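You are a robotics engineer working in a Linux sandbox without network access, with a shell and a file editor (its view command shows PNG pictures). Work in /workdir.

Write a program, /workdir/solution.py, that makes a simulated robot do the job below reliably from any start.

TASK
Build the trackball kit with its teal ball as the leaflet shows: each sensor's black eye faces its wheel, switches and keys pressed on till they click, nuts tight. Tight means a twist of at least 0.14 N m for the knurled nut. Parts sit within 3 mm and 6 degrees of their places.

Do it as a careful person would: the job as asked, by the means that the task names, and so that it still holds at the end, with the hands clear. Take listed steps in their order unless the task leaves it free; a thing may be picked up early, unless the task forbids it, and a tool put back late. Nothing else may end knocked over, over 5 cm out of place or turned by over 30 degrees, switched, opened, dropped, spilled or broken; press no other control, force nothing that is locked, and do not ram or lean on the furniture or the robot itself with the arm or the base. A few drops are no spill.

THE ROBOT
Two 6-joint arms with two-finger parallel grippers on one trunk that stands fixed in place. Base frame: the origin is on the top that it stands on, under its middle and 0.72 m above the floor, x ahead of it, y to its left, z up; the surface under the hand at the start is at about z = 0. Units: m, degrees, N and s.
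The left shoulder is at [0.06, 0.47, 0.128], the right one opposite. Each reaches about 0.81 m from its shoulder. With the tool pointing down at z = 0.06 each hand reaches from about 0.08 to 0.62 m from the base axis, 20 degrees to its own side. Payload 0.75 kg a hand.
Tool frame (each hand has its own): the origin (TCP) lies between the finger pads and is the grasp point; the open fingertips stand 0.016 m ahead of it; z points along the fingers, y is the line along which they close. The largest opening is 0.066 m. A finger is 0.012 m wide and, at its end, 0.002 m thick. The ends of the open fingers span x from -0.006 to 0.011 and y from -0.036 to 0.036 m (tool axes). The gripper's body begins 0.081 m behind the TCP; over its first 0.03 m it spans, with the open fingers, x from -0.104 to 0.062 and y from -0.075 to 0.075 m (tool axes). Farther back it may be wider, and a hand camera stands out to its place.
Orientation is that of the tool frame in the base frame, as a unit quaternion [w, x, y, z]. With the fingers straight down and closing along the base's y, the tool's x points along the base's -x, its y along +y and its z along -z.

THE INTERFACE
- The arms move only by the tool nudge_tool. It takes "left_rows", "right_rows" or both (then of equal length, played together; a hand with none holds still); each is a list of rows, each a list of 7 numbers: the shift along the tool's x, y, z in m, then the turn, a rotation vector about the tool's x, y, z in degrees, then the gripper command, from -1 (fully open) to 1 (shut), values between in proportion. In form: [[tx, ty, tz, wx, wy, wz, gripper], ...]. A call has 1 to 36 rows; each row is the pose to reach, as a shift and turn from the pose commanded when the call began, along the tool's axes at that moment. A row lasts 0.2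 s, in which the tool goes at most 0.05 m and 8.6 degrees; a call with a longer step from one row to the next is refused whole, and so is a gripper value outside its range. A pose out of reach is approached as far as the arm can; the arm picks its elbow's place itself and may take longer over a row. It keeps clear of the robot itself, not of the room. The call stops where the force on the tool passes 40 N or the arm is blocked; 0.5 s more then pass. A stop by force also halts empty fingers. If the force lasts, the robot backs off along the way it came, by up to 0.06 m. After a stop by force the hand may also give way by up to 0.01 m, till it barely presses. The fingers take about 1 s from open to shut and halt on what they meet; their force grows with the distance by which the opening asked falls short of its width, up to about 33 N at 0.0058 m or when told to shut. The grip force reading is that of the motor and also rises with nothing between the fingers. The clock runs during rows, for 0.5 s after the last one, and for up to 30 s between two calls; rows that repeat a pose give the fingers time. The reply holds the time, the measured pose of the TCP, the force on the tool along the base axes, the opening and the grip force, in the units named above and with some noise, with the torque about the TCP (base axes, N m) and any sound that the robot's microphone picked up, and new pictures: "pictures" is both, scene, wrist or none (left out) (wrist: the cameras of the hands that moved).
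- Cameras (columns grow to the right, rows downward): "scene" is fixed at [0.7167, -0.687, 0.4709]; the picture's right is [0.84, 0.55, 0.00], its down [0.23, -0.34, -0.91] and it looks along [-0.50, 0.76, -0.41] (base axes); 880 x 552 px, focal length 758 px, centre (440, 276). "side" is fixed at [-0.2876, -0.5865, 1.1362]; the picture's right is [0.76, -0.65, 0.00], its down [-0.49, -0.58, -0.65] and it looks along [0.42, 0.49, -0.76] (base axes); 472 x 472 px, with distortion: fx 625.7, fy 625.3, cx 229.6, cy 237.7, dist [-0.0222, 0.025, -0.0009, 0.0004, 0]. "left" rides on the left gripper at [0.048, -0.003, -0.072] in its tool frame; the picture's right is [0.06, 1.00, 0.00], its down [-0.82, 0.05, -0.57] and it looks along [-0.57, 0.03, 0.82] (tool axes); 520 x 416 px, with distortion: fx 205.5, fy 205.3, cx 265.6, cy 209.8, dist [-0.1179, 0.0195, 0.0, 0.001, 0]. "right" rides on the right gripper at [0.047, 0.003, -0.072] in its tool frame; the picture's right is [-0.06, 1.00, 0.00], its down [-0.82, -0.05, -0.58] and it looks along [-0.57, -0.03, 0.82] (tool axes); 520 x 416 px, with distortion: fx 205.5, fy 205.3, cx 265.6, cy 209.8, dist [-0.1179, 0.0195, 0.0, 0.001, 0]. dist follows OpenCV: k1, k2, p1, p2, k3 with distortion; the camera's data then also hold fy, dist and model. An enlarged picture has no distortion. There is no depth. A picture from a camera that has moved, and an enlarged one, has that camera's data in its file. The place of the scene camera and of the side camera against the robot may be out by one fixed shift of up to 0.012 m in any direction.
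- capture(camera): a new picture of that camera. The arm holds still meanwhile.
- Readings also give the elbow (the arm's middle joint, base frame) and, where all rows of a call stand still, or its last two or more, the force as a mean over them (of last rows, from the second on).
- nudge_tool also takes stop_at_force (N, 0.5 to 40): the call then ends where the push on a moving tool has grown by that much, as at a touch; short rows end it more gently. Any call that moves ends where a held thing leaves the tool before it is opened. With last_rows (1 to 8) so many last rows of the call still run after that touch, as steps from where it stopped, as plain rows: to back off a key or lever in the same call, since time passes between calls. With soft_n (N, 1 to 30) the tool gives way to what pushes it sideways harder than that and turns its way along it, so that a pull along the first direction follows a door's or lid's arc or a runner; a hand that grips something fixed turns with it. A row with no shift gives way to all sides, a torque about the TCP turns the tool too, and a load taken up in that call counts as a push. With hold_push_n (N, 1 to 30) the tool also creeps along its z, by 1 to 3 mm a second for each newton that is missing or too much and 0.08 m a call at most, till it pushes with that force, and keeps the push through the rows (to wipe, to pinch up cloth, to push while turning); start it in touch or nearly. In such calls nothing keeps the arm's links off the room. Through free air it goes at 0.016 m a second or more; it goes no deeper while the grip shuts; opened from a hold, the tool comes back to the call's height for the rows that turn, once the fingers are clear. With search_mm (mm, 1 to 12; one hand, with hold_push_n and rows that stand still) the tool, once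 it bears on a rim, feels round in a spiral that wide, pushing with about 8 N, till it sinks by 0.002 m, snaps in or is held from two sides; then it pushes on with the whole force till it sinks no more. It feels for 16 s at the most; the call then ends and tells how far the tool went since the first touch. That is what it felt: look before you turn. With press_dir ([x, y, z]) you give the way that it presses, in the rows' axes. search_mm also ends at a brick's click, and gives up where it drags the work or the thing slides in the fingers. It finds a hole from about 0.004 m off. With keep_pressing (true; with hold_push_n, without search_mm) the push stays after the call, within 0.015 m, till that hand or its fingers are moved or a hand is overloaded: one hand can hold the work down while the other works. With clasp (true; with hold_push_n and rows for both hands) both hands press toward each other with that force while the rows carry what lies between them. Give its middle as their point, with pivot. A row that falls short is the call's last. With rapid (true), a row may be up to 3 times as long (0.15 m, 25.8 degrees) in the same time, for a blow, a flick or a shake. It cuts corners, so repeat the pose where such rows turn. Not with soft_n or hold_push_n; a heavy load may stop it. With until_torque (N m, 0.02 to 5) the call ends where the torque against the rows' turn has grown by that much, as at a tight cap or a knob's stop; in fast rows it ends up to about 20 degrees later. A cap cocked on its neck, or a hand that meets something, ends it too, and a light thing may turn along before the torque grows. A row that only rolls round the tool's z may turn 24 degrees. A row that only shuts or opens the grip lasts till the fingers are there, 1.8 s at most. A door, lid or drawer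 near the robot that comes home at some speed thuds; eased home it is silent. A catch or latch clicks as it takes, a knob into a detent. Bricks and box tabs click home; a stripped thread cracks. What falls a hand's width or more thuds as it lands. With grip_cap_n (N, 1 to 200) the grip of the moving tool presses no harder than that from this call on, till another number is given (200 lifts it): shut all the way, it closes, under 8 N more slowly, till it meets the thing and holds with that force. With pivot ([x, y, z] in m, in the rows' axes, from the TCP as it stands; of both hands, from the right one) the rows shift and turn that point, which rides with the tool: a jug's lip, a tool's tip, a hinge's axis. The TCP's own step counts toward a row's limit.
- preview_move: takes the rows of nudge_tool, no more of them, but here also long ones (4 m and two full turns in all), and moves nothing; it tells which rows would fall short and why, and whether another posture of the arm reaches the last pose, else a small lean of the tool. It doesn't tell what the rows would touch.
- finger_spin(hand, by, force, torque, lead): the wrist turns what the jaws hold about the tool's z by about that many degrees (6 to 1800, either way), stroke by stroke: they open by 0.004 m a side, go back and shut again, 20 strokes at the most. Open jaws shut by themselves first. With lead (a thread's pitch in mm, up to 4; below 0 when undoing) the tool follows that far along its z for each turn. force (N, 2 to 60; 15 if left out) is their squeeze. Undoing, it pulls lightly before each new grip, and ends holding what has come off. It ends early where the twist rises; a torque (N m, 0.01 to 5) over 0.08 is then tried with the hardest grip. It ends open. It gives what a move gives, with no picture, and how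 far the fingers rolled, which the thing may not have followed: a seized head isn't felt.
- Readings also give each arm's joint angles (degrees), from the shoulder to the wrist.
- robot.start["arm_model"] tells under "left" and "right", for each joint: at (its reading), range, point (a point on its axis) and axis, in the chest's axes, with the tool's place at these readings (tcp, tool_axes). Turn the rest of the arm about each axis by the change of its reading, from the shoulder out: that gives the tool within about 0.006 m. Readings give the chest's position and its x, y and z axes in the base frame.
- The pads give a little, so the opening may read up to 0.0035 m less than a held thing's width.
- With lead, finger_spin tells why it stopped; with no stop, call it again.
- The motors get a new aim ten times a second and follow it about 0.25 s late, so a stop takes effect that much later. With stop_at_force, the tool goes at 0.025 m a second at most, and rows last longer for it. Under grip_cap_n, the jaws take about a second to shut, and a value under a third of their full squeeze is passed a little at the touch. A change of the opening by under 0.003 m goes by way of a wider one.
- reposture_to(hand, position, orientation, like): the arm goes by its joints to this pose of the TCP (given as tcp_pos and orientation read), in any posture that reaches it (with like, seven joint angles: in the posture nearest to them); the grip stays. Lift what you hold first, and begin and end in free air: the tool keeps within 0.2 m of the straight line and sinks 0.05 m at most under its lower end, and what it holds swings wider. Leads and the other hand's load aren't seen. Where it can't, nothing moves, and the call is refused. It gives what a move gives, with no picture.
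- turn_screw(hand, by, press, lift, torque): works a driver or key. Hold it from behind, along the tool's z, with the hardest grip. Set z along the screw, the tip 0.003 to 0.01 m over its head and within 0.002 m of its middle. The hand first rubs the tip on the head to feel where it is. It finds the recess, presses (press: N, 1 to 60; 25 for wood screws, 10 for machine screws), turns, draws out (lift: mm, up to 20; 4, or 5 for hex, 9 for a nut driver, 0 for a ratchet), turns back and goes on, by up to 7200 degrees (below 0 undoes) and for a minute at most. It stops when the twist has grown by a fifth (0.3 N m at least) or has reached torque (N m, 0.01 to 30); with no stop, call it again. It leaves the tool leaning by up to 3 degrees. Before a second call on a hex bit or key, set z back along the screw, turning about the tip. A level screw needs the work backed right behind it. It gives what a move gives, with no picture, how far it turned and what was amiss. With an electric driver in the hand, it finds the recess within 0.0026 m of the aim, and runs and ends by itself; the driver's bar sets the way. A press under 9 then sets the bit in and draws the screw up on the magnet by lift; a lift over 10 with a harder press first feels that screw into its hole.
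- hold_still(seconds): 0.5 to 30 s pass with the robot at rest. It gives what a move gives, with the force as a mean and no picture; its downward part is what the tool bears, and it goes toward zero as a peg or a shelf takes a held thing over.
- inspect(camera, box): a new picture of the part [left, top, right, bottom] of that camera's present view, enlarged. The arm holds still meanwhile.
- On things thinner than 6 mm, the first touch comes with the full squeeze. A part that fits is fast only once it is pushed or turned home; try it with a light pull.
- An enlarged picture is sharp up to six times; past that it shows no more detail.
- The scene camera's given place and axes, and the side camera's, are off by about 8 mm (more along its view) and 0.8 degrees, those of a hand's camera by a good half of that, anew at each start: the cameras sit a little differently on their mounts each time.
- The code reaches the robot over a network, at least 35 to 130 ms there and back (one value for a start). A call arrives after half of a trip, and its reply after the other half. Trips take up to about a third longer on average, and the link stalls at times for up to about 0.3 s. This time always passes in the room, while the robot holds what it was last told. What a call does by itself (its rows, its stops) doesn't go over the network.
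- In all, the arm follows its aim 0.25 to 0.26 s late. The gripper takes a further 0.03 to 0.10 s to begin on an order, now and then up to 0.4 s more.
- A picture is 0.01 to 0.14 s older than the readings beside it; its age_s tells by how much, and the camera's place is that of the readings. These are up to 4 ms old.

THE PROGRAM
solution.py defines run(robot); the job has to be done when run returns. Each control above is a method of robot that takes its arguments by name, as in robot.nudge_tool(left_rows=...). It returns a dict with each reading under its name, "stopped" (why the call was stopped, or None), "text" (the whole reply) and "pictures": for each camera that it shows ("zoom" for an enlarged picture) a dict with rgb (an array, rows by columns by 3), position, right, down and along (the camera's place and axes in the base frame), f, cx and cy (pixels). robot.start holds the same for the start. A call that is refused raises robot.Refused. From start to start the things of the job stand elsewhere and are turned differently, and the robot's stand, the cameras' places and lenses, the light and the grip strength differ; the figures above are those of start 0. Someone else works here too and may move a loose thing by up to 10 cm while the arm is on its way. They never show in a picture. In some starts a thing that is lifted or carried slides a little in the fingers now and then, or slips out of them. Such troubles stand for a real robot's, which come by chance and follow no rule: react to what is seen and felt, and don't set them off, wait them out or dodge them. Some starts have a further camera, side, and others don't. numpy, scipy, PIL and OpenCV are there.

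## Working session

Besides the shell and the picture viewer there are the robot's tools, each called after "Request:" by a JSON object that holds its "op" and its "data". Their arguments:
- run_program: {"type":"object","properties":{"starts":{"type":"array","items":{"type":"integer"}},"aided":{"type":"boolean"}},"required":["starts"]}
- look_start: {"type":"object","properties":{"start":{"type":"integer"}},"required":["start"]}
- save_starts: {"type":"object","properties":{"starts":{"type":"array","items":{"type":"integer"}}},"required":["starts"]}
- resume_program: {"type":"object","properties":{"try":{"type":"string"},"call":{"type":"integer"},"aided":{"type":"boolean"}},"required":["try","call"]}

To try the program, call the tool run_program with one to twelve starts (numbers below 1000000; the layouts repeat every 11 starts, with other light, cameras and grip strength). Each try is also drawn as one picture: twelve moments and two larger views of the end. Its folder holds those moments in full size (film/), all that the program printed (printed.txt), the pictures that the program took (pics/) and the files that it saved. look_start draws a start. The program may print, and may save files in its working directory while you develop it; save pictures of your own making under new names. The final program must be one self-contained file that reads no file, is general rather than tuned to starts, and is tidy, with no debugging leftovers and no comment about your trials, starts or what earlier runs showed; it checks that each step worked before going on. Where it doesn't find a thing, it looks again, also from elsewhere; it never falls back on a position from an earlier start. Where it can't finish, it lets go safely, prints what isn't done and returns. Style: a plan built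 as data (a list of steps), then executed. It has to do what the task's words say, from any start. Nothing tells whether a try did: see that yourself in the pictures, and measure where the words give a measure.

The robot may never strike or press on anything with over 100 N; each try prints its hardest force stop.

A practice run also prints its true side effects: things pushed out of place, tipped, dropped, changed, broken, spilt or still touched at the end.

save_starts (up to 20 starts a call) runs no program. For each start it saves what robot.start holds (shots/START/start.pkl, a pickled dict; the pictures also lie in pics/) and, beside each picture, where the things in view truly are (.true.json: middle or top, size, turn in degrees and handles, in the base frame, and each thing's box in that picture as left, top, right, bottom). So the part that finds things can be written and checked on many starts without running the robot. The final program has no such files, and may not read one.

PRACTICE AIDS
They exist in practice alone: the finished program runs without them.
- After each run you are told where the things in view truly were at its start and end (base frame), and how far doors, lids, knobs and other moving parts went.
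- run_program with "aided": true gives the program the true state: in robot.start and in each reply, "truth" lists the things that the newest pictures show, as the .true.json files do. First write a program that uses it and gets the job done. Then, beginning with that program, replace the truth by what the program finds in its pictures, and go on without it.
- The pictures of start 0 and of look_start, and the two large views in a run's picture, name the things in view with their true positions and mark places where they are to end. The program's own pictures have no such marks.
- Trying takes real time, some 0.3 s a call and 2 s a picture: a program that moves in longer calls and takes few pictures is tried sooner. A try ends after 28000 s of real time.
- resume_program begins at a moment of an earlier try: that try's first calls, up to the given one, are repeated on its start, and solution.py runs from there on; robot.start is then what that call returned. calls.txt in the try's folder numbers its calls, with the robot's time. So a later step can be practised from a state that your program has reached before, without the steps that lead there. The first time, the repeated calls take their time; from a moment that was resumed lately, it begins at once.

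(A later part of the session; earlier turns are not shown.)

```bash
cd /workdir; cat src/e_calibration.py src/f_parts.py src/g_finding.py
```

```text
# ---------------------------------------------------------------- calibration

MOUNT_SPREAD = spread(4, 4, 6, 0.3, 0.3, 0.3)
ARM_SPREAD = np.r_[np.radians([1, 1, 1, 3, 2, 5]), 4, 4, 3]  # joint offsets, then the stand's
SIGHTING_NOISE = spread(0.2, 0.2, 0.3, 0.08, 0.08, 0.08)


def fit_fingers(arm, views):
    """Where the fingers truly are in the frame that the camera's given place takes for the tool's."""
    sights = [(view.placed(arm.mount), finger_shape(view.width), Shape()) for view in views]
    view, shape, _ = sights[len(sights) // 2]
    guesses = [slide(view, shape, shift(*depth * arm.mount[:3, 2]), 90, level=False)[1]
               for depth in range(-12, 13, 4)]
    return max((refine(sights, guess, MOUNT_SPREAD, prior=np.eye(4), blurs=(10, 6, 3, 1.6, 1.1))
                for guess in guesses), key=lambda fit: fit.quality)


def whitener(information, noise):
    covariance = np.linalg.inv(information) + np.diag(noise ** 2)
    return np.linalg.cholesky(np.linalg.inv(covariance)).T


def adjust_arms(arms, sightings, base):
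    """Set the joint offsets and camera mounts that make all sightings of the base agree; give its pose."""
    seen = [(view, inverse(view.camera) @ fit.pose, whitener(fit.information + 1e-3 * np.eye(6), SIGHTING_NOISE))
            for view, fit in sightings]

    def unpack(values):
        for arm, own in zip(arms, values[3:].reshape(-1, 15)):
            arm.offsets, arm.stand = own[:6], own[6:9]
            arm.mount = inverse(displaced(np.eye(4), own[9:])) @ arm.finger_mount
        return displaced(base, np.r_[values[:2], 0, 0, 0, values[2]])

    def misfit(values):
        pose = unpack(values)
        errors = [np.r_[own[:9] / ARM_SPREAD, arm.finger_weight @ own[9:]]
                  for arm, own in zip(arms, values[3:].reshape(-1, 15))]
        for view, in_camera, weight in seen:
            camera = view.arm.pose_at(view.angles) @ view.arm.mount
            errors.append(weight @ twist_between(pose, camera @ in_camera))
        return np.concatenate(errors)

    values = np.concatenate([np.zeros(3)] + [np.r_[arm.offsets, arm.stand, np.zeros(6)] for arm in arms])
    for tolerance in (1000, 30, 5, 2.5, 2.5, 2.5):
        errors = misfit(values)
        trust = (1 + (errors / tolerance) ** 2) ** -0.5
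        rates = np.array([misfit(values + 1e-5 * one) - errors for one in np.eye(len(values))]) / 1e-5
        values = values - np.linalg.lstsq((rates * trust).T, errors * trust, rcond=None)[0]
    return unpack(values)


def set_mount(arm, views):
    fit = fit_fingers(arm, views)
    arm.mount = arm.finger_mount = inverse(fit.pose) @ arm.mount
    arm.finger_weight = whitener(fit.information + np.diag(MOUNT_SPREAD ** -2.0), SIGHTING_NOISE / 2)
    return fit.quality


# ---------------------------------------------------------------- the parts and the plan

UPRIGHT, UPSIDE_DOWN, ON_SIDE = np.eye(4), spin(x=180), spin(x=90)


def pinch(contact, width, beyond=3.0, pad=PAD, leans=range(0, 360, 15)):
    """Holds that close along the contact frame's y, from all round it, with the tips beyond its origin."""
    return [(contact @ spin(z=turn) @ spin(y=lean) @ DOWN @ shift(-pad, 0, beyond - FINGERTIP), width)
            for turn in (0, 180) for lean in leans]


class Kind:
    """A sort of thing: its shape, the paint it is spotted by, its holds and its ways of lying.

    It looks the same after a turn of 360 / fold degrees about z; with axle, after any turn about x.
    """

    def __init__(self, name, shape, cue, holds=(), rests=(UPRIGHT,), steady=1, fold=1, axle=False):
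        self.name, self.shape, self.cue, self.fold, self.axle = name, shape, cue, fold, axle
        self.grips = np.array([grip for grip, _ in holds])
        self.widths = np.array([width for _, width in holds])
        corners = shape.corners()
        self.hull = corners[ConvexHull(corners).vertices]
        self.middle = (corners.min(0) + corners.max(0)) / 2
        self.radius = np.linalg.norm(corners - self.middle, axis=1).max()
        self.rests = [shift(z=-carry(rest, corners)[:, 2].min()) @ rest for rest in rests]
        self.steady_rests = self.rests[:steady]
        self.symmetries = np.array([spin(z=360 * k / fold) @ spin(x=roll) for k in range(fold)
                                    for roll in range(0, 360, 15 if axle else 360)])


def switch_kind(paint):
    return Kind(paint + " switch", switch_shape(paint), paint, pinch(shift(z=10.5), 14, 2.5), fold=4,
                rests=(UPRIGHT, ON_SIDE, spin(x=121)), steady=2)


def cap_kind(paint):
    return Kind(paint + " key", cap_shape(paint), paint, pinch(shift(z=8), 26), fold=4,
                rests=(UPRIGHT, ON_SIDE), steady=2)


DRUM_HOLDS = pinch(shift(z=3.5), 12, 6.1, leans=range(-45, 46, 15))  # centred between the tops of the forks
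BASES = Kind("base", BASE, "blue")
RACKS = Kind("rack", RACK, "blue")
SENSORS = Kind("sensor", SENSOR, "green",
               pinch(shift(z=20.5) @ spin(z=90), 15) + pinch(shift(z=21.5), 18) + pinch(shift(z=8), 18),
               rests=(UPRIGHT, spin(y=90), spin(y=-90), UPSIDE_DOWN, spin(y=68), spin(y=-68),
                      ON_SIDE, spin(x=-90)), steady=3)
ROLLERS = Kind("slotted roller", ROLLER, "busy", DRUM_HOLDS, rests=(spin(y=-12), spin(y=90)), axle=True)
IDLERS = Kind("idler", IDLER, "red", DRUM_HOLDS, fold=2, axle=True)
BOARDS = Kind("switch board", BOARD, "green",
              pinch(shift(0, 9, 9.5), 14) + pinch(shift(0, 9, 9.5) @ spin(z=90), 12))
PLATES = Kind("top plate", PLATE, "yellow", pinch(shift(0, 36.7, 7), 20.6), fold=2)
NUTS = Kind("nut", NUT, "busy", pinch(shift(z=9), 22, pad=0), fold=16,
            rests=(UPRIGHT, ON_SIDE, UPSIDE_DOWN), steady=2)
RINGS = Kind("ring", RING, "orange", pinch(shift(0, 34.2, 6), 7.6, 2.0), fold=24)
BALLS = Kind("teal ball", BALL, "teal", pinch(UPRIGHT, 52, 2.5), fold=24)
RESTS = Kind("wrist rest", REST, "cork", pinch(shift(z=12), 38, pad=-6), fold=2,
             rests=(UPRIGHT, ON_SIDE, UPSIDE_DOWN), steady=2)
RACKED = ((ROLLERS, shift(0, -40, RACK_AXLE)), (ROLLERS, shift(0, 0, RACK_AXLE)), (IDLERS, shift(0, 40, RACK_AXLE)))


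@dataclass(eq=False)
class Step:
    """Bring a part to its seat in the kit's frame.

    It first meets the kit at entry above the seat, and is let go at drop above it.
    Seated, it may look higher than it is by up to slack.
    """
    name: str
    kind: Kind
    seat: np.ndarray
    entry: float
    drop: float = 0.0
    slack: float = 5.0
    finish: str = ""


SENSOR_SEAT, ROLLER_SEAT, SWITCH_SEAT, CAP_SEAT, PLATE_TOP, BALL_SEAT = 15.8, 34.7, 23.3, 37.3, 58.0, 55.7
THREAD = 4.3  # how far a nut is screwed down from where it first rests on its post
PLAN = [
    Step("first sensor", SENSORS, ROLLER_LINES[0] @ shift(42, 0, SENSOR_SEAT), entry=14),
    Step("second sensor", SENSORS, ROLLER_LINES[1] @ shift(42, 0, SENSOR_SEAT), entry=14),
    Step("first roller", ROLLERS, ROLLER_LINES[0] @ shift(z=ROLLER_SEAT), entry=11),
    Step("second roller", ROLLERS, ROLLER_LINES[1] @ shift(z=ROLLER_SEAT), entry=11),
    Step("idler", IDLERS, IDLER_LINE @ shift(z=ROLLER_SEAT), entry=11),
    Step("switch board", BOARDS, shift(0, KEY_ROW, BOARD_SEAT + 0.5), entry=9),
    Step("red switch", switch_kind("red"), shift(-KEY_SPACING, KEY_ROW, SWITCH_SEAT), entry=6, finish="click"),
    Step("yellow switch", switch_kind("yellow"), shift(KEY_SPACING, KEY_ROW, SWITCH_SEAT), entry=6, finish="click"),
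    Step("red key", cap_kind("red"), shift(-KEY_SPACING, KEY_ROW, CAP_SEAT), entry=8, finish="click"),
    Step("yellow key", cap_kind("yellow"), shift(KEY_SPACING, KEY_ROW, CAP_SEAT), entry=8, finish="click"),
    Step("top plate", PLATES, shift(z=PLATE_TOP - 10), entry=26),
    Step("first nut", NUTS, shift(-POST_SPACING, 0, PLATE_TOP + THREAD), entry=11, slack=6.5, finish="tighten"),
    Step("second nut", NUTS, shift(POST_SPACING, 0, PLATE_TOP + THREAD), entry=11, slack=6.5, finish="tighten"),
    Step("ring", RINGS, shift(z=PLATE_TOP), entry=6, drop=2.3, slack=3),
    Step("ball", BALLS, shift(z=BALL_SEAT), entry=22, drop=19.5, slack=9),
    Step("wrist rest", RESTS, shift(0, REST_ROW, BASE_TOP + 0.5), entry=11, slack=10),
]


# ---------------------------------------------------------------- recognising things

TABLE_TONE = np.float32([0, 0.085, 0.26])
ANY_HUE, ANY = (-90, 270), (-9, 9)
GLARE = ((84, 125), (0.12, 0.75), (0.1, 9))  # warm paints in the sun, where red and green run into the camera's limit
PAINTS = {  # ranges of hue, of vividness, and of lightness against the table; gloss makes a paint pale
    "red": [((0, 46), (0.38, 9), ANY), ((-15, 30), (0.22, 9), (0.1, 9))],
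    "orange": [((50, 70), (0.62, 9), ANY), ((70, 84), (0.5, 9), (0, 9)), GLARE],
    "yellow": [((73, 100), (0.5, 9), ANY), GLARE],
    "green": [((120, 191), (0.17, 9), ANY)],
    "teal": [((185, 217), (0.25, 9), ANY)],
    "blue": [((212, 255), (0.25, 9), ANY)],
    "cork": [((52, 69), (0.34, 0.66), (-0.2, 9))],
    "tan": [((52, 88), (0.18, 0.7), ANY), GLARE],
    "wood": [((30, 72), (0.2, 0.7), ANY), GLARE],
    "walnut": [((-90, 65), ANY, (-9, 0.1)), (ANY_HUE, (0, 0.25), ANY)],
    "steel": [(ANY_HUE, (0, 0.33), ANY)],
    "black": [(ANY_HUE, (0, 0.25), (-9, -0.3))],
    "white": [(ANY_HUE, (0, 0.25), (-0.3, 9))],
}
SHARPNESS = {"faint": 0.016, "busy": 0.025, "sharp": 0.036}
FLAT_PAINTS = ("slate", "wood", "walnut")  # of broad faces that other things may lie on


@dataclass(eq=False)
class Thing:
    kind: Kind
    pose: np.ndarray
    likeness: float = 0.0  # by edges and paints
    quality: float = 0.0  # by edges alone

    @property
    def shape(self):
        return self.kind.shape.at(self.pose)

    @property
    def middle(self):
        return carry(self.pose, self.kind.middle)


def disc(radius):
    return cv2.getStructuringElement(cv2.MORPH_ELLIPSE, (2 * radius + 1, 2 * radius + 1))


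@functools.lru_cache(maxsize=1)
def colours(photo, table_tone):
    """Hue, vividness and lightness, with the colour cast taken out by the table's known tone."""
    light, a, b = cv2.split(cv2.GaussianBlur(tones(photo), (0, 0), 0.8) + (TABLE_TONE - np.float32(table_tone)))
    return (np.degrees(np.arctan2(b, a)) + 90) % 360 - 90, np.hypot(a, b), light


def paint_mask(view, paint):
    """Where the picture has that paint, or edges of that sharpness in any colour."""
    if paint in SHARPNESS:
        detail = ((tones(view.photo) - cv2.GaussianBlur(tones(view.photo), (0, 0), 1.3)) ** 2).sum(2)
        return cv2.GaussianBlur(detail, (0, 0), 1.2) > SHARPNESS[paint] ** 2
    values = colours(view.photo, tuple(view.arm.table_tone))
    return np.any([np.all([(low <= value) & (value < high) for value, (low, high) in zip(values, ranges)], axis=0)
                   for ranges in PAINTS[paint]], axis=0)


def paint_agreement(view, shape, blockers):
    """The share of the shape's paints that the picture has in the right places."""
    outline = view.project(shape.corners())
    pixels = np.stack(np.meshgrid(*np.linspace(outline.min(0), outline.max(0), 40).T), -1).reshape(-1, 2)
    pixels = pixels[view.shows(pixels)]
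    _, which = (shape + blockers + view.fingers).first_hit(view.eye, view.rays(pixels))
    shares, weights = [0.9], [0.01]
    for paint in {solid[3] for solid in shape.solids} & set(PAINTS):
        own = np.isin(which, [k for k, solid in enumerate(shape.solids) if solid[3] == paint])
        if own.any():
            shares.append(paint_mask(view, paint)[tuple(np.int32(pixels[own]).T[::-1])].mean())
            weights.append(np.sqrt(own.sum()))
    return float(np.average(shares, weights=weights))


def judge(view, kind, fit, blockers, odds=1.0):
    agreement = paint_agreement(view, kind.shape.at(fit.pose), blockers) if fit.samples > 30 else 0.0
    return Thing(kind, fit.pose, odds * fit.all_round * agreement, fit.quality)


def level_under(spot, shape):
    """The height of the broad face, or else of the table, that lies under a spot."""
    return max([0.0] + [corners[:, 2].max() for corners, normals, limits, paint in shape.solids if paint in FLAT_PAINTS
                        and (normals @ np.r_[spot[:2], corners[:, 2].mean()] < limits).all()])


def recognise(view, kind, spot, reach, blockers):
    """The thing that lies within reach of the spot in the way that edges and paints speak for most."""
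    scale = view.focal / length(spot - view.eye)
    cell = int(np.clip(kind.radius * scale / 20, 3, 8))
    level, things = level_under(spot, blockers), []
    for rest in kind.rests:
        period = 360 / kind.fold if abs(rest[2, 2]) > 0.999 else 360
        guesses = []
        for yaw in np.arange(0, period, min(10, period / 3)):
            pose = shift(z=level) @ spin(z=yaw) @ rest
            middle = carry(pose, kind.middle)
            pose = shift(*(view.on_level(view.project(spot), middle[2]) - middle)) @ pose
            guesses.append(slide(view, kind.shape, pose, reach * scale, cell=cell))
        for _, pose in sorted(guesses, key=lambda guess: -guess[0])[:4]:
            fit = refine([(view, kind.shape, blockers)], pose, spread(10, 10, 5, 1, 1, 10),
                         blurs=(1.3 * cell, 3, 1.6, 1.1))
            in_sight = fit.samples / (len(edge_samples(view, kind.shape.at(fit.pose), Shape())[0]) + 1)
            odds = min(1.0, 1.6 * in_sight) * (1.0 if rest is kind.rests[0] else 0.8)
            things.append(judge(view, kind, fit, blockers, odds))
    return max(things, key=lambda thing: thing.likeness)


# ---------------------------------------------------------------- what is known of the table

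MAP_CORNER, MAP_SIZE = np.array([-150, -750]), (1000, 1500)  # maps have a cell for each millimetre
TRUNK = rod(50, 0, 45, "fixed") + rod(30, 0, 115, "fixed") + prism(span(-140, 20, -20, 20), 0, 400, "fixed")
ARM_FOOT = rod(112, 0, 40, "fixed") + rod(75, 0, 170, "fixed")
WINDOWSILL = prism(span(682, 840, -740, 740), 170, 205, "fixed")


def cells(points):
    return np.clip(np.round(points[..., :2] - MAP_CORNER), 0, np.array(MAP_SIZE) - 1).astype(np.int32)


def silhouette(view, solids):
    mask = np.zeros(view.size[::-1], np.uint8)
    for corners, *_ in solids:
        if carry(inverse(view.camera), corners)[:, 2].min() > 1:
            cv2.fillConvexPoly(mask, cv2.convexHull(np.int32(np.round(view.project(corners)))), 1)
    return mask


def unexplained(views, paint, known):
    """A map of where the views have a paint that the known solids do not account for."""
    chart = np.zeros(MAP_SIZE[::-1], np.uint8)
    for view in views:
        flat = silhouette(view, [solid for solid in known.solids if solid[3] in FLAT_PAINTS])
        others = silhouette(view, [solid for solid in (known + view.fingers).solids if solid[3] not in FLAT_PAINTS])
        covered = cv2.dilate(others | (flat - cv2.erode(flat, disc(16))), disc(7))
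        corners = np.float32([[0, 0], [1, 0], [1, 1], [0, 1]] * view.size)
        warp = cv2.getPerspectiveTransform(corners, np.float32(view.on_level(corners, 12)[:, :2] - MAP_CORNER))
        mask = np.uint8(paint_mask(view, paint) & (covered == 0))
        chart |= cv2.warpPerspective(mask, warp, MAP_SIZE, flags=cv2.INTER_NEAREST)
    return chart


def patches(chart, gap):
    """The middle and radius of each patch of a map, gaps up to twice gap being bridged."""
    outlines, _ = cv2.findContours(cv2.dilate(chart, disc(gap)), cv2.RETR_LIST, cv2.CHAIN_APPROX_SIMPLE)
    circles = [cv2.minEnclosingCircle(outline) for outline in outlines if cv2.contourArea(outline, True) < 0]
    return [(np.r_[middle + MAP_CORNER, 12], radius - gap) for middle, radius in circles]


class Bench:
    """The kit as far as it is built, the loose things, and the heights of all that is unknown."""

    def __init__(self, arms):
        self.fixtures = TRUNK + WINDOWSILL + join(ARM_FOOT.at(shift(*arm.links.shoulder[:2])) for arm in arms)
        self.base = None
        self.kit = BASE
        self.loose = []
        self.lost = []  # things to look for near their last places
        self.mistakes = []  # sightings that a closer look did not bear out
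        self.clutter = np.zeros(MAP_SIZE[::-1], np.float32)

    def shape(self, without=None):
        kit = Shape() if self.base is None else self.kit.at(self.base)
        things = join(thing.shape for thing in self.loose if thing is not without)
        return (self.fixtures + kit + things).only_solids()

    def around(self, spot, without=None):
        """The solids near a spot."""
        return Shape((), [solid for solid in self.shape(without).solids if solid[3] != "fixed"
                          and length(np.clip(spot, solid[0].min(0), solid[0].max(0)) - spot) < 70])

    def discard(self, thing):
        if thing in self.loose:
            self.loose.remove(thing)
            self.lost.append(thing)
            self.mistakes.append(thing)

    def refuted(self, thing):
        return sum(other.kind is thing.kind and length(other.middle - thing.middle) < 12 for other in self.mistakes) > 1

    def chart_clutter(self, views):
        """Take what the views leave unexplained for heaps, the higher the broader they are."""
        busy = cv2.morphologyEx(unexplained(views, "sharp", self.shape()), cv2.MORPH_CLOSE, disc(3))
        _, labels, stats, _ = cv2.connectedComponentsWithStats(busy)
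        busy[(stats[:, cv2.CC_STAT_AREA] < 150)[labels]] = 0
        heaps = cv2.morphologyEx(busy, cv2.MORPH_CLOSE, disc(25))
        self.clutter = heaps * np.minimum(22 + 2 * cv2.distanceTransform(heaps, cv2.DIST_L2, 3), 300)
```

```bash
cd /workdir; cat src/h_scout.py src/i_routes.py
```

```text
# ---------------------------------------------------------------- looking over the table

LANE_X, LANE_Z = 300.0, 200.0
STATIONS = {"left": (470, 335, 200, 70), "right": (-420, -275, -130)}
VANTAGES = ((0, 0), (50, -60), (-50, 40))  # successive sweeps are shifted ahead and outward by these
CALIBRATION_VIEWS = ((-90, 120, 0), (-45, 190, 12), (0, 100, 15), (45, 170, -8), (90, 110, 8), (135, 130, 0))
NEARBY = 160.0
RECOGNISED, SURE = 0.25, 0.36  # the least likeness of a find, and of one that ends the search


def on_table(spot):
    return 0 < spot[0] < 680 and abs(spot[1]) < 570


class Scout:
    """Finds things with the hand cameras, from a lane high above the table."""

    def __init__(self, arms, bench):
        self.arms, self.bench = arms, bench
        self.views, self.near = [], None
        self.vantages = itertools.cycle(VANTAGES)

    def station(self, arm, y, x=LANE_X):
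        """The pose over the lane at y that is nearest to x."""
        poses = [shift(place, y, LANE_Z) @ spin(z=90 * arm.sign) @ DOWN
                 for place in np.linspace(np.clip(x, LANE_X - 100, LANE_X + 100), LANE_X, 6)]
        return next((pose for pose in poses if arm.leeway(pose) > 10), poses[-1])

    def enter_lane(self, arm, y, x=LANE_X):
        target = self.station(arm, y, x)
        if np.abs(twist_between(arm.pose, target) / spread(25, 25, 25, 10, 10, 10)).max() > 1:
            rise = max(0.0, 140 - arm.pose[2, 3])
            arm.move(*([shift(z=rise) @ arm.pose] if rise else []), target)

    def make_way(self, for_arm=None):
        for arm in self.arms:
            if arm is not for_arm:
                self.enter_lane(arm, STATIONS[arm.side][0])

    def sweep(self, near=None):
        """Take pictures of the whole table or the part near a spot, from other places than the last time."""
        self.views, self.near, (ahead, outward) = [], near, next(self.vantages)
        for arm in self.arms:
            views = []
            for y in np.add(STATIONS[arm.side], arm.sign * outward):
                if near is None or abs(y - near[1]) < NEARBY:
                    self.make_way(arm)
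                    arm.grip = -1.0
                    self.enter_lane(arm, y, LANE_X + ahead)
                    views += [arm.snap([left, 0, left + 250, 200]) for left in (30, 250)]
            if near is None:
                arm.table_tone = np.median([tones(view.photo)[:330:4, ::4].copy() for view in views], axis=(0, 1, 2))
            self.views += views

    def close_ups(self, leads):
        """An enlarged picture for each lead of a spot and its radius."""
        pictures = {}
        for index in sorted(range(len(leads)), key=lambda k: leads[k][0][1]):
            spot, radius = leads[index][:2]
            arm = self.arms[0 if spot[1] > 0 else 1]
            self.make_way(arm)
            self.enter_lane(arm, spot[1] + arm.sign * 35, spot[0])
            pictures[index] = arm.look(spot, radius + 20)
        return [pictures[index] for index in range(len(leads))]

    def search(self, wanted, cue=None):
        """Sightings of the wanted kinds, the best first, from leads in the last sweep by their paints or the cue."""
        views, known = [view.arm.framed(view) for view in self.views], self.bench.shape()
        leads = []
        for paint in sorted({cue or kind.cue for kind in wanted}):
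            for spot, radius in patches(unexplained(views, paint, known), 22 if paint == "blue" else 3):
                kinds = [kind for kind in dict.fromkeys(wanted)
                         if paint == (cue or kind.cue) and 0.3 * kind.radius < radius < 1.3 * kind.radius + 15]
                if kinds and on_table(spot) and (self.near is None or length((spot - self.near)[:2]) < NEARBY):
                    leads.append((spot, max(radius, *(kind.radius for kind in kinds)), kinds, radius))
        sightings = []
        for view, (spot, _, kinds, radius) in sorted(zip(self.close_ups(leads), leads), key=lambda x: -x[1][1]):
            near = [thing.shape for thing in sightings if length(thing.middle - spot) < 70]
            blockers = self.bench.around(spot) + join(near).only_solids()
            found = [recognise(view, kind, spot, 10 + abs(kind.radius - radius), blockers) for kind in kinds]
            NOTE("lead", spot, radius, [(t.kind.name, t.likeness, t.pose) for t in found], view.call)
            thing = max(found, key=lambda thing: thing.likeness)
            if thing.likeness > RECOGNISED and on_table(thing.middle) and not self.bench.refuted(thing):
                sink = thing.shape.corners()[:, 2].min() - level_under(thing.middle, blockers)
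                ray = thing.middle - view.eye
                thing.pose = shift(*-sink * ray / ray[2]) @ thing.pose
                sightings.append(thing)
        return sorted(sightings, key=lambda thing: -thing.likeness)

    def accept(self, sightings, wanted, least):
        for thing in sorted(sightings, key=lambda thing: -thing.likeness):
            twin = any(other.kind is thing.kind and length(other.middle - thing.middle) < thing.kind.radius
                       for other in self.bench.loose)
            if thing.likeness > least and thing.kind in self.missing(wanted) and not twin:
                self.bench.loose.append(thing)

    def missing(self, wanted):
        wanted = list(wanted)
        for thing in self.bench.loose:
            if thing.kind in wanted:
                wanted.remove(thing.kind)
        return wanted

    def take_stock(self, wanted):
        """Find the wanted kinds anew in the last sweep, beginning with those on the rack."""
        self.bench.loose = []
        for rack in self.search([RACKS])[:1]:
            racked = [Thing(kind, rack.pose @ place) for kind, place in RACKED if kind in wanted]
            self.bench.loose.append(rack)
            for thing, view in zip(racked, self.close_ups([(thing.middle, thing.kind.radius) for thing in racked])):
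                blockers = rack.shape.only_solids()
                fit = track(view, thing.kind.shape, thing.pose, spread(3, 3, 2, 1, 1, 2), blockers)
                thing = judge(view, thing.kind, fit, blockers)
                NOTE("racked", thing.kind.name, thing.likeness)
                self.bench.loose += [thing] * (thing.likeness > RECOGNISED)
        self.add_missing(wanted)
        self.bench.chart_clutter([view.arm.framed(view) for view in self.views])

    def add_missing(self, wanted):
        """Look for what is missing by its paint, then by its edges; a doubtful find will do for the first kind only."""
        sightings = self.search([kind for kind in self.missing(wanted) if kind.cue in PAINTS])
        self.accept(sightings, wanted, SURE)
        for cue in ("busy", "faint"):
            sightings += self.search(self.missing(wanted), cue)
            self.accept(sightings, wanted, SURE)
        self.accept(sightings, wanted[:1], RECOGNISED)

    def locate(self, wanted):
        """See to it that the first of the wanted kinds is known: look where things were lost, then everywhere."""
        while self.bench.lost:
            thing = self.bench.lost.pop()
            self.sweep(thing.middle)
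            self.add_missing([kind for kind in wanted if kind is thing.kind])
        if self.missing(wanted[:1]):
            self.follow_base()
            self.sweep()
            self.take_stock(wanted)
            NOTE('loose',[(t.kind.name,t.likeness,t.pose) for t in self.bench.loose])

    def find_base(self):
        self.bench.base = None
        for _ in range(2):
            self.sweep()
            for thing in self.search([BASES]):
                self.bench.base = levelled(thing.pose)
                return
        raise Setback("the base was not found")

    def follow_base(self):
        """Find the kit, as far as it is built, in the neighbourhood of its last place."""
        kind = Kind("kit", self.bench.kit, "blue")
        for reach in (130, 20):
            spot = carry(self.bench.base, kind.middle)
            [view] = self.close_ups([(spot, kind.radius + reach)])
            thing = recognise(view, kind, spot, reach, Shape())
            NOTE("info", "follow", thing.likeness, twist_between(self.bench.base, thing.pose))
            if thing.likeness > RECOGNISED:
                self.bench.base = levelled(thing.pose)

    def calibrate(self):
        """Learn each camera's place from the fingers, and each arm's offsets from views of the base."""
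        for arm in self.arms:
            self.enter_lane(arm, arm.sign * 400)
        for arm in self.arms:
            views = []
            for opening in (6, 30, FULL_OPENING):
                arm.set_opening(opening)
                views.append(arm.snap([170, 120, 370, 280]))
            NOTE("mount", set_mount(arm, views))
        self.find_base()
        views = []
        for arm in self.arms:
            self.make_way(arm)
            spot = carry(self.bench.base, [0, -25, 20])
            outward = spot - arm.links.shoulder
            bearing = spin(z=np.degrees(np.arctan2(outward[1], outward[0])))
            for roll, distance, lean in CALIBRATION_VIEWS:
                for extra in range(0, 40, 5):
                    target = (shift(*spot) @ bearing @ spin(y=-lean - extra) @ spin(z=arm.sign * roll) @ DOWN
                              @ shift(-25, 0, -distance))
                    if arm.leeway(target) > 8:
                        arm.move(target)
                        views.append(arm.look(spot, 95))
                        break
        for deviation in (spread(20, 20, 10, 3, 3, 4), spread(4, 4, 4, 1, 1, 1)):
            placed = [view.arm.framed(view) for view in views]
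            fits = [track(view, BASE, self.bench.base, deviation) for view in placed]
            fits = [refine([(view, BASE, Shape())], fit.pose, spread(20, 20, 20, 5, 5, 5), blurs=(1.6, 1.1))
                    for view, fit in zip(placed, fits)]
            sightings = [(view, fit) for view, fit in zip(placed, fits) if fit.quality > 0.45]
            if any(sum(view.arm is arm for view, _ in sightings) < 2 for arm in self.arms):
                raise Setback("the base was not seen well enough to calibrate the arms")
            self.bench.base = adjust_arms(self.arms, sightings, self.bench.base)
            NOTE("calib", [fit.quality for fit in fits], self.bench.base, [(a.offsets, a.stand, a.mount, a.table_tone) for a in self.arms], [twist_between(self.bench.base, v.arm.framed(v).camera @ inverse(v.camera) @ f.pose) for v, f in sightings], [v.call for v in views])


# ---------------------------------------------------------------- choosing holds and routes

GAPS = (2.5, 4.5, 7.0)  # room beside a thing that the fingers may open to
RELAY_COST = 9.0  # of setting a thing down to take it anew, in the units of a hold's cost
RELAY_SPOTS = ((190, 0), (250, 60), (250, -60), (330, 200), (330, -200))


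def fill(shape, counts):
    """Points throughout a shape whose solids have eight corners."""
    u, v, w = (part.ravel() for part in np.meshgrid(*(np.linspace(0, 1, count) for count in counts)))
    face = np.array([u * v, (1 - u) * v, (1 - u) * (1 - v), u * (1 - v)])
    return np.vstack([np.vstack([face * (1 - w), face * w]).T @ corners for corners, *_ in shape.solids])


HAND_POINTS = fill(join(prism(span(*extent[:4]), *extent[4:], "robot") for extent in (
    (-27, 31, -64, 64, -81, -44), (-17, 17, -75, 75, -110, -81), (35, 62, -22, 22, -95, -70),
    (-104, -30, -22, 22, -150, -95), (-35, 35, -35, 35, -230, -110))), (6, 11, 3))


class Relief:
    """The height of everything on the table: exactly, for the fingers, and padded, for the rest of the hand."""

    def __init__(self, shape, clutter):
        self.exact = np.zeros_like(clutter)
        for corners, *_ in sorted(shape.solids, key=lambda solid: solid[0][:, 2].max()):
            cv2.fillConvexPoly(self.exact, cv2.convexHull(cells(corners)), float(corners[:, 2].max()))
        self.padded = cv2.dilate(self.exact, disc(8)) + 6
        self.clutter = clutter

    @staticmethod
    def headroom(heights, poses, points):
        """For each pose, the least height of the points over the map."""
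        placings = (carry(pose, points) for pose in poses)
        return np.array([(placed[:, 2] - heights.T[tuple(cells(placed).T)]).min() for placed in placings])

    def room(self, tools, width):
        """For each tool pose: the widest free gap beside a thing of that width, and a cost for what is near."""
        gaps, cost = np.zeros(len(tools)), 12.0 * (self.headroom(self.clutter, tools, HAND_POINTS) < 15)
        free = np.flatnonzero(self.headroom(self.padded, tools, HAND_POINTS) > 0)
        for gap in GAPS:
            points = fill(Shape((), finger_shape(width + 2 * gap).solids[::4]), (5, 3, 7))
            points = np.vstack([points, fill(Shape((), finger_shape(width + 2 * gap).solids[1::4]), (7, 4, 4))])
            free = free[self.headroom(self.exact, tools[free], points) > 1]
            gaps[free] = gap
            cost[free] += 4.0 * (self.headroom(self.clutter, tools[free], points) < 0)
        return gaps, np.where(gaps > 0, cost + 0.15 * (GAPS[-1] - gaps) ** 2, np.inf)


@dataclass
class Stay:
    """A thing at one pose. For each arm and hold: the cost, the best symmetry, and the gap that is free."""
    pose: np.ndarray
    cost: np.ndarray
    symmetry: np.ndarray
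    gap: np.ndarray


def assess(arms, relief, kind, pose, steepest=50.0, lean_cost=1.0):
    tools = pose @ kind.symmetries[:, None] @ kind.grips
    lean = np.degrees(np.arccos(np.clip(-tools[..., 2, 2], -1, 1)))
    cost, gaps = np.full((len(arms), *lean.shape), np.inf), np.zeros(lean.shape)
    upright = (lean < steepest) & (np.abs(tools[..., 2, 1]) < 0.3)
    for arm, own in zip(arms, cost):
        if upright.any():
            leeway = np.minimum(arm.leeway(tools[upright]), arm.leeway(shift(z=45) @ tools[upright]))
            twist = np.abs(arm.angles_for(tools[upright])[:, [3, 5]]) @ [0.5, 0.25]
            own[upright] = np.where(leeway > 3, 40 / (np.abs(leeway) + 4) + twist, np.inf)
    for width in np.unique(kind.widths):
        chosen = np.isfinite(cost).any(0) & (kind.widths == width)
        gaps[chosen], crowding = relief.room(tools[chosen], width)
        cost[:, chosen] += crowding + lean_cost * (lean[chosen] / 15) ** 1.3
    best = cost.argmin(1)
    return Stay(pose, cost.min(1), best, gaps[best, np.arange(len(kind.grips))])


@dataclass
class Route:
    """How to take a thing and where to put it: on its seat if final, else down on the table."""
    arm: Arm
    grip: np.ndarray
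    width: float
    gaps: tuple
    target: np.ndarray
    final: bool
    cost: float


def free_spots(relief, kind, wishes):
    """For each wished place on the table, a roomy one near it."""
    space = cv2.distanceTransform(np.uint8(relief.exact + relief.clutter == 0), cv2.DIST_L2, 3)
    places = np.argwhere(space > kind.radius + 12)
    roominess = np.minimum(space[tuple(places.T)], kind.radius + 55)
    places = places[:, ::-1] + MAP_CORNER
    return sorted({tuple(places[(np.linalg.norm(places - wish, axis=1) - 2 * roominess).argmin()]) for wish in wishes})


def relay_stays(arms, bench, thing):
    """The thing set down in every steady way on some free places of the table."""
    relief = Relief(bench.shape(without=thing), bench.clutter)
    return [assess(arms, relief, thing.kind, shift(*spot) @ spin(z=yaw) @ rest)
            for spot in free_spots(relief, thing.kind, RELAY_SPOTS) for rest in thing.kind.steady_rests
            for yaw in np.arange(0, 360 / thing.kind.fold if rest[2, 2] > 0.999 else 360, 30)]


def plan_route(arms, bench, thing, step):
    """The first leg of the cheapest way to the step's seat, with the thing set down between if need be."""
    kind, seat = thing.kind, bench.base @ shift(z=step.drop) @ step.seat
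    here = assess(arms, Relief(bench.shape(), bench.clutter), kind, thing.pose)
    goal = assess(arms, Relief(bench.shape(without=thing) + kind.shape.at(seat), bench.clutter), kind, seat,
                  steepest=5 if step.finish == "tighten" else 35, lean_cost=6.0)
    stays, onward = [goal], goal.cost[None]
    if (here.cost + goal.cost).min() > RELAY_COST + 5:
        stays += relay_stays(arms, bench, thing)
        costs = np.array([stay.cost for stay in stays[1:]])
        for _ in range(3):
            remaining = RELAY_COST + (costs + onward.min(0)).min((1, 2), keepdims=True)
            onward = np.concatenate([goal.cost[None], costs + remaining])
    total = here.cost + onward
    index, *hold = np.unravel_index(total.argmin(), total.shape)
    hold, there = tuple(hold), stays[index]
    first, second = kind.symmetries[here.symmetry[hold]], kind.symmetries[there.symmetry[hold]]
    return Route(arms[hold[0]], first @ kind.grips[hold[1]], kind.widths[hold[1]], (here.gap[hold], there.gap[hold]),
                 there.pose @ second @ inverse(first), there is goal, total.min())
```

```bash
cd /workdir; cat src/j_builder.py dev/rec.py
```

```text
# ---------------------------------------------------------------- building

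CONFIRMED, PLAIN = 0.42, 0.6  # the least quality of a fit at close range, and of one that needs no paint
ATTEMPTS = 5
NUT_WIDTH = 20.0
STROKE = 130.0  # a nut is turned from this angle of the wrist on one side to the same on the other
TIGHT_TWIST, AMPLE_TWIST = 0.19, 0.27  # N m; a tight nut takes 0.14, the rest allows for the reading's noise


@dataclass
class Load:
    """A thing in the fingers, with its pose in the tool's frame."""
    thing: Thing
    route: Route
    in_hand: np.ndarray
    width: float
    quality: float = 0.75

    def tool_for(self, pose):
        return pose @ inverse(self.in_hand)


class Builder:
    def __init__(self, robot):
        self.robot = robot
        self.arms = [Arm(robot, side) for side in ("left", "right")]
        self.bench = Bench(self.arms)
        self.scout = Scout(self.arms, self.bench)
        self.arm, self.load = self.arms[0], None
        self.remaining = list(PLAN)
        self.seat = None  # of the present step's part, once it sits there

    def travel(self, target):
        """Rise, cross over everything on the way, and come down on the target."""
        arm, start = self.arm, self.arm.pose
        self.scout.make_way(arm)
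        relief = Relief(self.bench.shape(), self.bench.clutter)
        heights = np.maximum(np.maximum(relief.padded, relief.clutter), 35)
        points = np.vstack([HAND_POINTS, fill(finger_shape(arm.width), (3, 2, 3))])
        if self.load:
            points = np.vstack([points, carry(self.load.in_hand, self.load.thing.kind.shape.corners())])
        inward = [shift(np.clip(LANE_X - pose[0, 3], -80, 100)) @ pose for pose in (start, target)]
        ways = []
        for way in ([], inward[:1], inward[1:], inward):
            way = [start, *way, target]
            poses = np.vstack([arm.links.between(a, b, np.linspace(0, 1, 20)) for a, b in itertools.pairwise(way)])
            level = (poses[:, 2, 3] - relief.headroom(heights, poses, points)).max() + 12
            if all(arm.leeway(pose) > 0 for pose in way[1:-1]):
                ways.append((level + 25 * len(way), min(level, LANE_Z), way))
        _, level, way = min(ways, key=lambda option: option[0])
        way = [shift(z=max(0.0, level - pose[2, 3])) @ pose for pose in way]
        arm.move(*way, target)

    def measure(self, thing, deviation, afresh=False):
        """Bring the thing's pose up to date from a close look; give how far it changed."""
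        kind, before = thing.kind, thing.pose
        view = self.arm.look(thing.middle, kind.radius + 2.5 * deviation[0] + 3)
        blockers = self.bench.around(thing.middle, without=thing)
        found = judge(view, kind, track(view, kind.shape, thing.pose, deviation, blockers), blockers)
        if afresh:
            other = recognise(view, kind, thing.middle, 20, blockers)
            found = other if other.likeness > found.likeness + 0.05 else found
        NOTE("measure", kind.name, found.likeness, found.pose, twist_between(before, found.pose), found.quality)
        if found.quality < (CONFIRMED if found.likeness > 0.7 * RECOGNISED else PLAIN):
            self.bench.discard(thing)
            raise Setback(f"the {kind.name} is not where it was seen")
        thing.pose = found.pose
        return np.linalg.norm(carry(thing.pose, kind.hull) - carry(before, kind.hull), axis=1).max()

    def hover(self, thing, route, height):
        """The route's hold on the thing, raised until the fingertips are that high above it."""
        tool = thing.pose @ route.grip
        return shift(z=thing.shape.corners()[:, 2].max() + height - carry(tool, TIPS)[2]) @ tool

    def approach(self, step):
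        """Bring a hand over the handiest part for the step; give the part and its route."""
        self.scout.locate([later.kind for later in self.remaining])
        for _ in range(3):
            things = [thing for thing in self.bench.loose if thing.kind is step.kind]
            if not things:
                raise Setback(f"no {step.kind.name} was found")
            astray = [thing for thing in things if length((thing.pose - self.bench.base @ step.seat)[:3, 3]) < 25]
            options = [(thing, plan_route(self.arms, self.bench, thing, step)) for thing in astray or things]
            thing, route = min(options, key=lambda option: option[1].cost)
            if not np.isfinite(route.cost):
                self.bench.discard(thing)
                raise Setback(f"no hand can get hold of the {step.kind.name}")
            NOTE("route", step.name, route.arm.side, route.cost, route.width, route.gaps, route.final, route.grip, route.target)
            self.arm = route.arm
            self.arm.set_opening(route.width + 2 * route.gaps[0])
            self.travel(self.hover(thing, route, 25 + 0.6 * thing.kind.radius))
            if self.measure(thing, spread(6, 6, 3, 1, 1, 5), afresh=True) < 12:
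                return thing, route
        raise Setback(f"the {step.kind.name} does not stay in one place")

    def pick(self, thing, route):
        arm = self.arm
        arm.move(self.hover(thing, route, 8))
        self.measure(thing, spread(2, 2, 2, 0.7, 0.7, 2))
        arm.lower(shift(z=3) @ thing.pose @ route.grip)
        self.measure(thing, spread(1.5, 1.5, 1, 0.5, 0.5, 2))
        arm.lower(thing.pose @ route.grip)
        NOTE("grasp", twist_between(thing.pose @ route.grip, arm.pose), inverse(arm.pose) @ thing.pose)
        arm.relax()
        arm.set_opening(0)
        NOTE("shut", arm.width, route.width, arm.reply[arm.side + "_gripper_force"])
        if not -5 < arm.width - route.width < 2.5:
            raise Setback(f"the fingers did not close on the {thing.kind.name}")
        self.load = Load(thing, route, inverse(route.grip), arm.width)
        self.bench.loose.remove(thing)
        arm.move(shift(z=18) @ arm.pose, pace=5)
        arm.heard = ""
        self.check_hold()
        if thing.kind.axle and self.drags_forks():
            self.sink(thing.pose, firmest=2)
            self.let_go()
            raise Setback(f"the fingers caught a fork beside the {thing.kind.name}")

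    def drags_forks(self):
        self.measure_load()
        pose = self.arm.pose @ self.load.in_hand
        sight = self.arm.look(pose[:3, 3], 30), IDLER_FORKS, self.load.thing.kind.shape.at(pose).only_solids()
        NOTE("info", "forks", 100 * refine([sight], pose, spread(1, 1, 1, 5, 5, 2)).quality)
        return refine([sight], pose, spread(1, 1, 1, 5, 5, 2)).quality > CONFIRMED + 0.05

    def check_hold(self):
        if self.arm.width < self.load.width - 4:
            raise Setback(f"the {self.load.thing.kind.name} slipped out of the fingers")

    def measure_load(self):
        """Bring the pose in the hand up to date."""
        self.check_hold()
        arm, load, kind = self.arm, self.load, self.load.thing.kind
        view = arm.look(carry(arm.pose @ load.in_hand, kind.middle), kind.radius + 8)
        view = view.placed(arm.mount, finger_shape(arm.width).only_solids())
        fit = track(view, kind.shape, load.in_hand, spread(1.5, 0.7, 1.2, 3, 4, 2), level=False)
        if fit.quality < load.quality - 0.08:
            pivot = shift(PAD, 0, FINGERTIP - 3)
            guesses = [pivot @ spin(y=swing) @ inverse(pivot) @ load.in_hand for swing in range(-36, 37, 9)]
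            fits = [track(view, kind.shape, guess, spread(4, 0.7, 3, 3, 5, 2), level=False) for guess in guesses]
            fit = max([fit] + [other for other in fits if other.quality > fit.quality + 0.06], key=lambda f: f.quality)
        NOTE("load", kind.name, fit.quality, arm.pose @ fit.pose, twist_between(inverse(load.route.grip), fit.pose))
        if fit.quality < CONFIRMED:
            raise Setback(f"the {kind.name} is not seen well in the fingers")
        load.in_hand, load.quality = fit.pose, fit.quality

    def measure_kit(self, spot, kit_pose, deviation, blockers=None):
        """The kit's pose as this hand sees it from here, best known near the spot."""
        arm = self.arm
        view = arm.look(spot, max(60, self.remaining[0].kind.radius + 20))
        blockers = blockers or self.load.thing.kind.shape.at(arm.pose @ self.load.in_hand)
        centre = frame(kit_pose, spot)
        fit = track(view, self.bench.kit.at(inverse(centre) @ kit_pose), centre, deviation, blockers.only_solids())
        NOTE("kit", fit.quality, fit.pose @ inverse(centre) @ kit_pose, twist_between(centre, fit.pose), len(PLAN) - len(self.remaining))
        if fit.quality < CONFIRMED:
            raise Setback("the base is not where it was seen")
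        return fit.pose @ inverse(centre) @ kit_pose

    def sink(self, target, firmest=4.0):
        """Lower the load towards the target until it rests on something."""
        arm, tool, push = self.arm, self.load.tool_for(target), 0.0
        while push <= firmest and arm.pose[2, 3] > tool[2, 3] - 3:
            if arm.steer(tool, 2.5, self.load.in_hand[:3, 3], push=push, free=False) < 0.8:
                push += 2
            NOTE("sink", push, twist_between(target, arm.pose @ self.load.in_hand))

    def let_go(self):
        arm, load = self.arm, self.load
        arm.relax(keep=0.6 if self.latched() else -0.3)
        load.thing.pose, self.load = arm.pose @ load.in_hand, None
        self.bench.loose.append(load.thing)
        arm.set_opening(load.route.width + 2 * load.route.gaps[1])
        arm.move(self.hover(load.thing, load.route, 8), pace=6)

    def set_down(self, target):
        self.travel(self.load.tool_for(shift(z=20) @ target))
        self.check_hold()
        self.arm.move(self.load.tool_for(shift(z=9) @ target))
        self.sink(target, firmest=2)
        self.let_go()

    def insert(self, step, seat):
        """Line the load up over its seat by sight and lower it in; give the kit's pose as seen from here."""
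        arm, load, kit_pose = self.arm, self.load, self.bench.base
        self.travel(load.tool_for(shift(z=step.entry + 25) @ kit_pose @ seat))
        self.measure_load()
        kit_pose = self.measure_kit((kit_pose @ seat)[:3, 3], kit_pose, spread(3, 3, 1.5, 0.5, 0.5, 1.5))
        for _ in range(4):
            arm.move(load.tool_for(shift(z=step.entry + 14) @ kit_pose @ seat))
            arm.lower(load.tool_for(shift(z=step.entry + 6) @ kit_pose @ seat), load.in_hand[:3, 3])
            self.measure_load()
            kit_pose = self.measure_kit((kit_pose @ seat)[:3, 3], kit_pose, spread(1, 1, 1, 0.4, 0.4, 0.7))
            target = shift(z=step.drop) @ kit_pose @ seat
            if step.kind is BALLS:
                arm.lower(load.tool_for(target))
                return kit_pose
            self.sink(target)
            self.measure_load()
            left = arm.pose[2, 3] - load.tool_for(target)[2, 3]
            NOTE("info", "left", left, arm.heard)
            if step.finish == "click" and left < step.entry - 2.5:
                self.press(load.tool_for(target), load.in_hand[:3, 3])
                left = arm.pose[2, 3] - load.tool_for(target)[2, 3]
            if left < 2.5 or self.latched():
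                return kit_pose
            arm.move(shift(z=step.entry + 5 - left) @ arm.pose, pace=5)
        raise Setback(f"the {step.name} does not go in")

    def latched(self):
        return self.arm.heard.rfind("snap") > self.arm.heard.rfind("pop")

    def press(self, tool, point):
        """Press down with a point of the tool, ever harder until a click is heard, and once more after that."""
        for force in (7, 10, 14):
            home = self.latched()
            self.arm.steer(tool, 2.0, point, push=force, free=False)
            NOTE("press", force, shift(*(self.arm.pose - tool)[:3, 3]), self.arm.reply["text"])
            if home:
                break

    def press_on_top(self, thing):
        """Press a thing that is no longer held with the tips of the shut fingers."""
        arm, opening = self.arm, self.arm.width
        top = np.r_[thing.middle[:2], thing.shape.corners()[:, 2].max()]
        tool = shift(*(top - carry(arm.pose, TIPS))) @ arm.pose
        arm.set_opening(0)
        arm.lower(shift(z=1.5) @ tool)
        self.press(tool, TIPS)
        arm.move(shift(z=8) @ tool, pace=5)
        arm.set_opening(opening)

    def round_nut(self, nut):
        """The hand upright over the nut, with its present roll and the fingertips low on the knurl."""
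        arm = self.arm
        angles = arm.angles_for(shift(*nut.pose[:3, 3]) @ DOWN @ shift(z=-FINGERTIP - 3))
        return arm.pose_at(np.r_[angles[:5], arm.angles[5]])

    def wrench(self, friction):
        """Turn the held nut on by degrees, until it resists amply or the fingers slip; give the greatest twist."""
        arm, start, twists = self.arm, self.arm.pose, [0.0]
        while (len(twists) < 12 and max(twists) < AMPLE_TWIST and arm.width > NUT_WIDTH - 2
               and length((arm.pose - start)[:2, 3]) < 2):
            twists.append(arm.inch() - friction)
        NOTE("info", "wrench", 100 * friction, 100 * np.array(twists), "w", arm.width, (arm.pose - start)[:3, 3])
        return max(twists)

    def tighten(self, nut):
        """Screw the nut down in strokes, each lined up by sight, until it has resisted amply or twice enough."""
        arm = self.arm
        arm.set_opening(NUT_WIDTH + 14)
        self.travel(shift(z=22) @ self.round_nut(nut))
        friction = np.mean([arm.inch() for _ in range(5)][1:])
        self.measure(nut, spread(3, 3, 2, 0.5, 0.5, 5))
        arm.lower(self.round_nut(nut))
        twists = [0.0]
        for _ in range(24):
            arm.roll(np.degrees(arm.angles[5]) - STROKE)
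            self.measure(nut, spread(2, 2, 1.5, 0.5, 0.5, 5))
            arm.drive([self.round_nut(nut)], rest=True)
            arm.set_opening(0)
            NOTE("info", "stroke", carry(inverse(arm.pose), nut.pose[:3, 3]), "w", arm.width)
            if abs(arm.width - NUT_WIDTH) > 2:
                raise Setback("the fingers did not close on the nut")
            arm.drive([arm.pose], push=2, free=False)
            resisted = arm.roll(np.degrees(arm.angles[5]) + STROKE, pace=11, until_torque=0.1)["stopped"]
            NOTE("info", "to", np.degrees(arm.angles[5]), carry(inverse(arm.pose), nut.pose[:3, 3]), "w", arm.width)
            twists.append(self.wrench(friction) if resisted else 0.0)
            arm.relax()
            arm.set_opening(NUT_WIDTH + 14)
            arm.drive([self.round_nut(nut)], rest=True)
            if twists[-1] > AMPLE_TWIST or sorted(twists)[-2] > TIGHT_TWIST:
                arm.move(shift(z=20) @ arm.pose, pace=6)
                return
        raise Setback("the nut does not get tight")

    def faces_away(self, sensor):
        view, blockers = self.arm.look(sensor.middle, 25), self.bench.around(sensor.middle, without=sensor)
        right, wrong = (paint_agreement(view, SENSOR.at(sensor.pose @ spin(z=turn)), blockers) for turn in (0, 180))
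        return wrong > right + 0.1

    def check_seat(self, thing, step, seat, kit_pose):
        thing.pose = kit_pose @ seat
        self.arm.move(shift(z=10 + 0.4 * thing.kind.radius) @ self.arm.pose)
        kit_pose = self.measure_kit(thing.pose[:3, 3], kit_pose, spread(2, 2, 1, 0.4, 0.4, 1), thing.shape)
        self.bench.base = levelled(kit_pose)
        thing.pose = kit_pose @ seat
        self.measure(thing, spread(2, 2, 1, 3, 3, 3))
        error = twist_between(seat, inverse(kit_pose) @ thing.pose)
        NOTE("seated", step.name, error)
        offsets = carry(thing.pose, thing.kind.hull) - carry(kit_pose @ seat, thing.kind.hull)
        if offsets[:, 2].max() > step.slack or length(offsets.mean(0)[:2]) > 4:
            raise Setback(f"the {step.name} does not sit in its place")
        if step.kind is SENSORS and self.faces_away(thing):
            thing.pose = thing.pose @ spin(z=180)
            raise Setback(f"the {step.name} faces away from its wheel")
        if step.finish == "click" and not self.latched():
            raise Setback(f"the {step.name} has not clicked home")

    def place(self, step):
        """Bring a part to the step's seat; give the seat as the part came to be turned in it."""
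        for _ in range(5):
            thing, route = self.approach(step)
            self.pick(thing, route)
            if route.final:
                seat = shift(z=-step.drop) @ inverse(self.bench.base) @ route.target
                kit_pose = self.insert(step, seat)
                self.let_go()
                if step.finish == "click" and not self.latched():
                    self.press_on_top(thing)
                self.check_seat(thing, step, seat, kit_pose)
                self.bench.loose.remove(thing)
                return seat
            self.measure_load()
            self.set_down(route.target)
        raise Setback(f"the {step.name} could not be turned the right way")

    def carry_out(self, step):
        seat = self.seat = self.place(step) if self.seat is None else self.seat
        if step.finish == "tighten":
            nut, seat = Thing(step.kind, self.bench.base @ seat), shift(z=-THREAD) @ seat
            self.tighten(nut)
            self.check_seat(nut, step, seat, self.bench.base)
        self.bench.kit += step.kind.shape.at(seat)
        self.seat = None

    def recover(self):
        """Get the hand clear, see where the kit stands, and set any load down on a free place of the table."""
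        arm = self.arm
        if self.load:
            arm.set_opening(0)
            if arm.width < self.load.width - 4:
                self.bench.lost.append(Thing(self.load.thing.kind, arm.pose))
                self.load = None
        else:
            arm.set_opening(arm.width + 8)
        arm.move(shift(z=np.clip(130 - arm.pose[2, 3], 0, 30)) @ arm.pose, pace=6)
        if self.bench.base is not None:
            self.scout.follow_base()
        if self.load:
            thing = self.load.thing
            [spot] = free_spots(Relief(self.bench.shape(), self.bench.clutter), thing.kind, [thing.middle[:2]])
            self.set_down(shift(*(spot - thing.middle[:2]), -thing.shape.corners()[:, 2].min()) @ thing.pose)

    def attempt(self, action):
        try:
            action()
        except (Setback, self.robot.Refused) as setback:
            print(f"setback: {setback}")
            NOTE("setback", str(setback))
            return False
        return True

    def persist(self, action):
        """Try an action until it works, a few times at most, with the hands cleared after each failure."""
        for _ in range(ATTEMPTS):
            if self.attempt(action):
                return True
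            if not any(self.attempt(self.recover) for _ in range(3)):
                break
        return False

    def survey(self):
        self.scout.calibrate()
        self.scout.take_stock([step.kind for step in self.remaining])
        NOTE('loose',[(t.kind.name,t.likeness,t.pose) for t in self.bench.loose]); cv2.imwrite('clutter.png',np.uint8(np.clip(self.bench.clutter*2,0,255)))

    def build(self):
        """Carry out the plan's steps in their order; give those that are left undone."""
        if self.persist(self.survey):
            while self.remaining and self.persist(lambda: self.carry_out(self.remaining[0])):
                self.remaining.pop(0)
        self.attempt(self.scout.make_way)
        return self.remaining


def run(robot):
    undone = Builder(robot).build()
    print("not done: " + ", ".join(step.name for step in undone) if undone else "the trackball is built")


import pickle, time, traceback
class Recorder:
    def __init__(s,robot): s._r=robot; s.start=robot.start; s.Refused=robot.Refused; s.log=[]; s.notes=[]
    def __getattr__(s,name):
        def call(**kw):
            r=getattr(s._r,name)(**kw)
            s.log.append((name,kw,{k:(v if k!='pictures' else {c:{a:b for a,b in p.items() if a!='rgb'} for c,p in v.items()}) for k,v in r.items()}))
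            return r
        return call
    def note(s,*a): s.notes.append((len(s.log),)+a)
def NOTE(*a): REC.note(*a)
_vi=View.__init__
def _vinit(s,*a): _vi(s,*a);s.call=len(REC.log)-1
View.__init__=_vinit
_run=run
def run(robot):
    global REC
    REC=Recorder(robot);t0=time.process_time()
    try: _run(REC)
    except Exception: print(traceback.format_exc()[-250:])
    finally:
        st={k:(v if k!='pictures' else {c:{a:b for a,b in p.items() if a!='rgb'} for c,p in v.items()}) for k,v in robot.start.items()}
        import resource;REC.note('cpu',round(time.process_time()-t0),resource.getrusage(0).ru_maxrss//1024)
        pickle.dump((st,REC.log,REC.notes),open('log.pkl','wb'))
```

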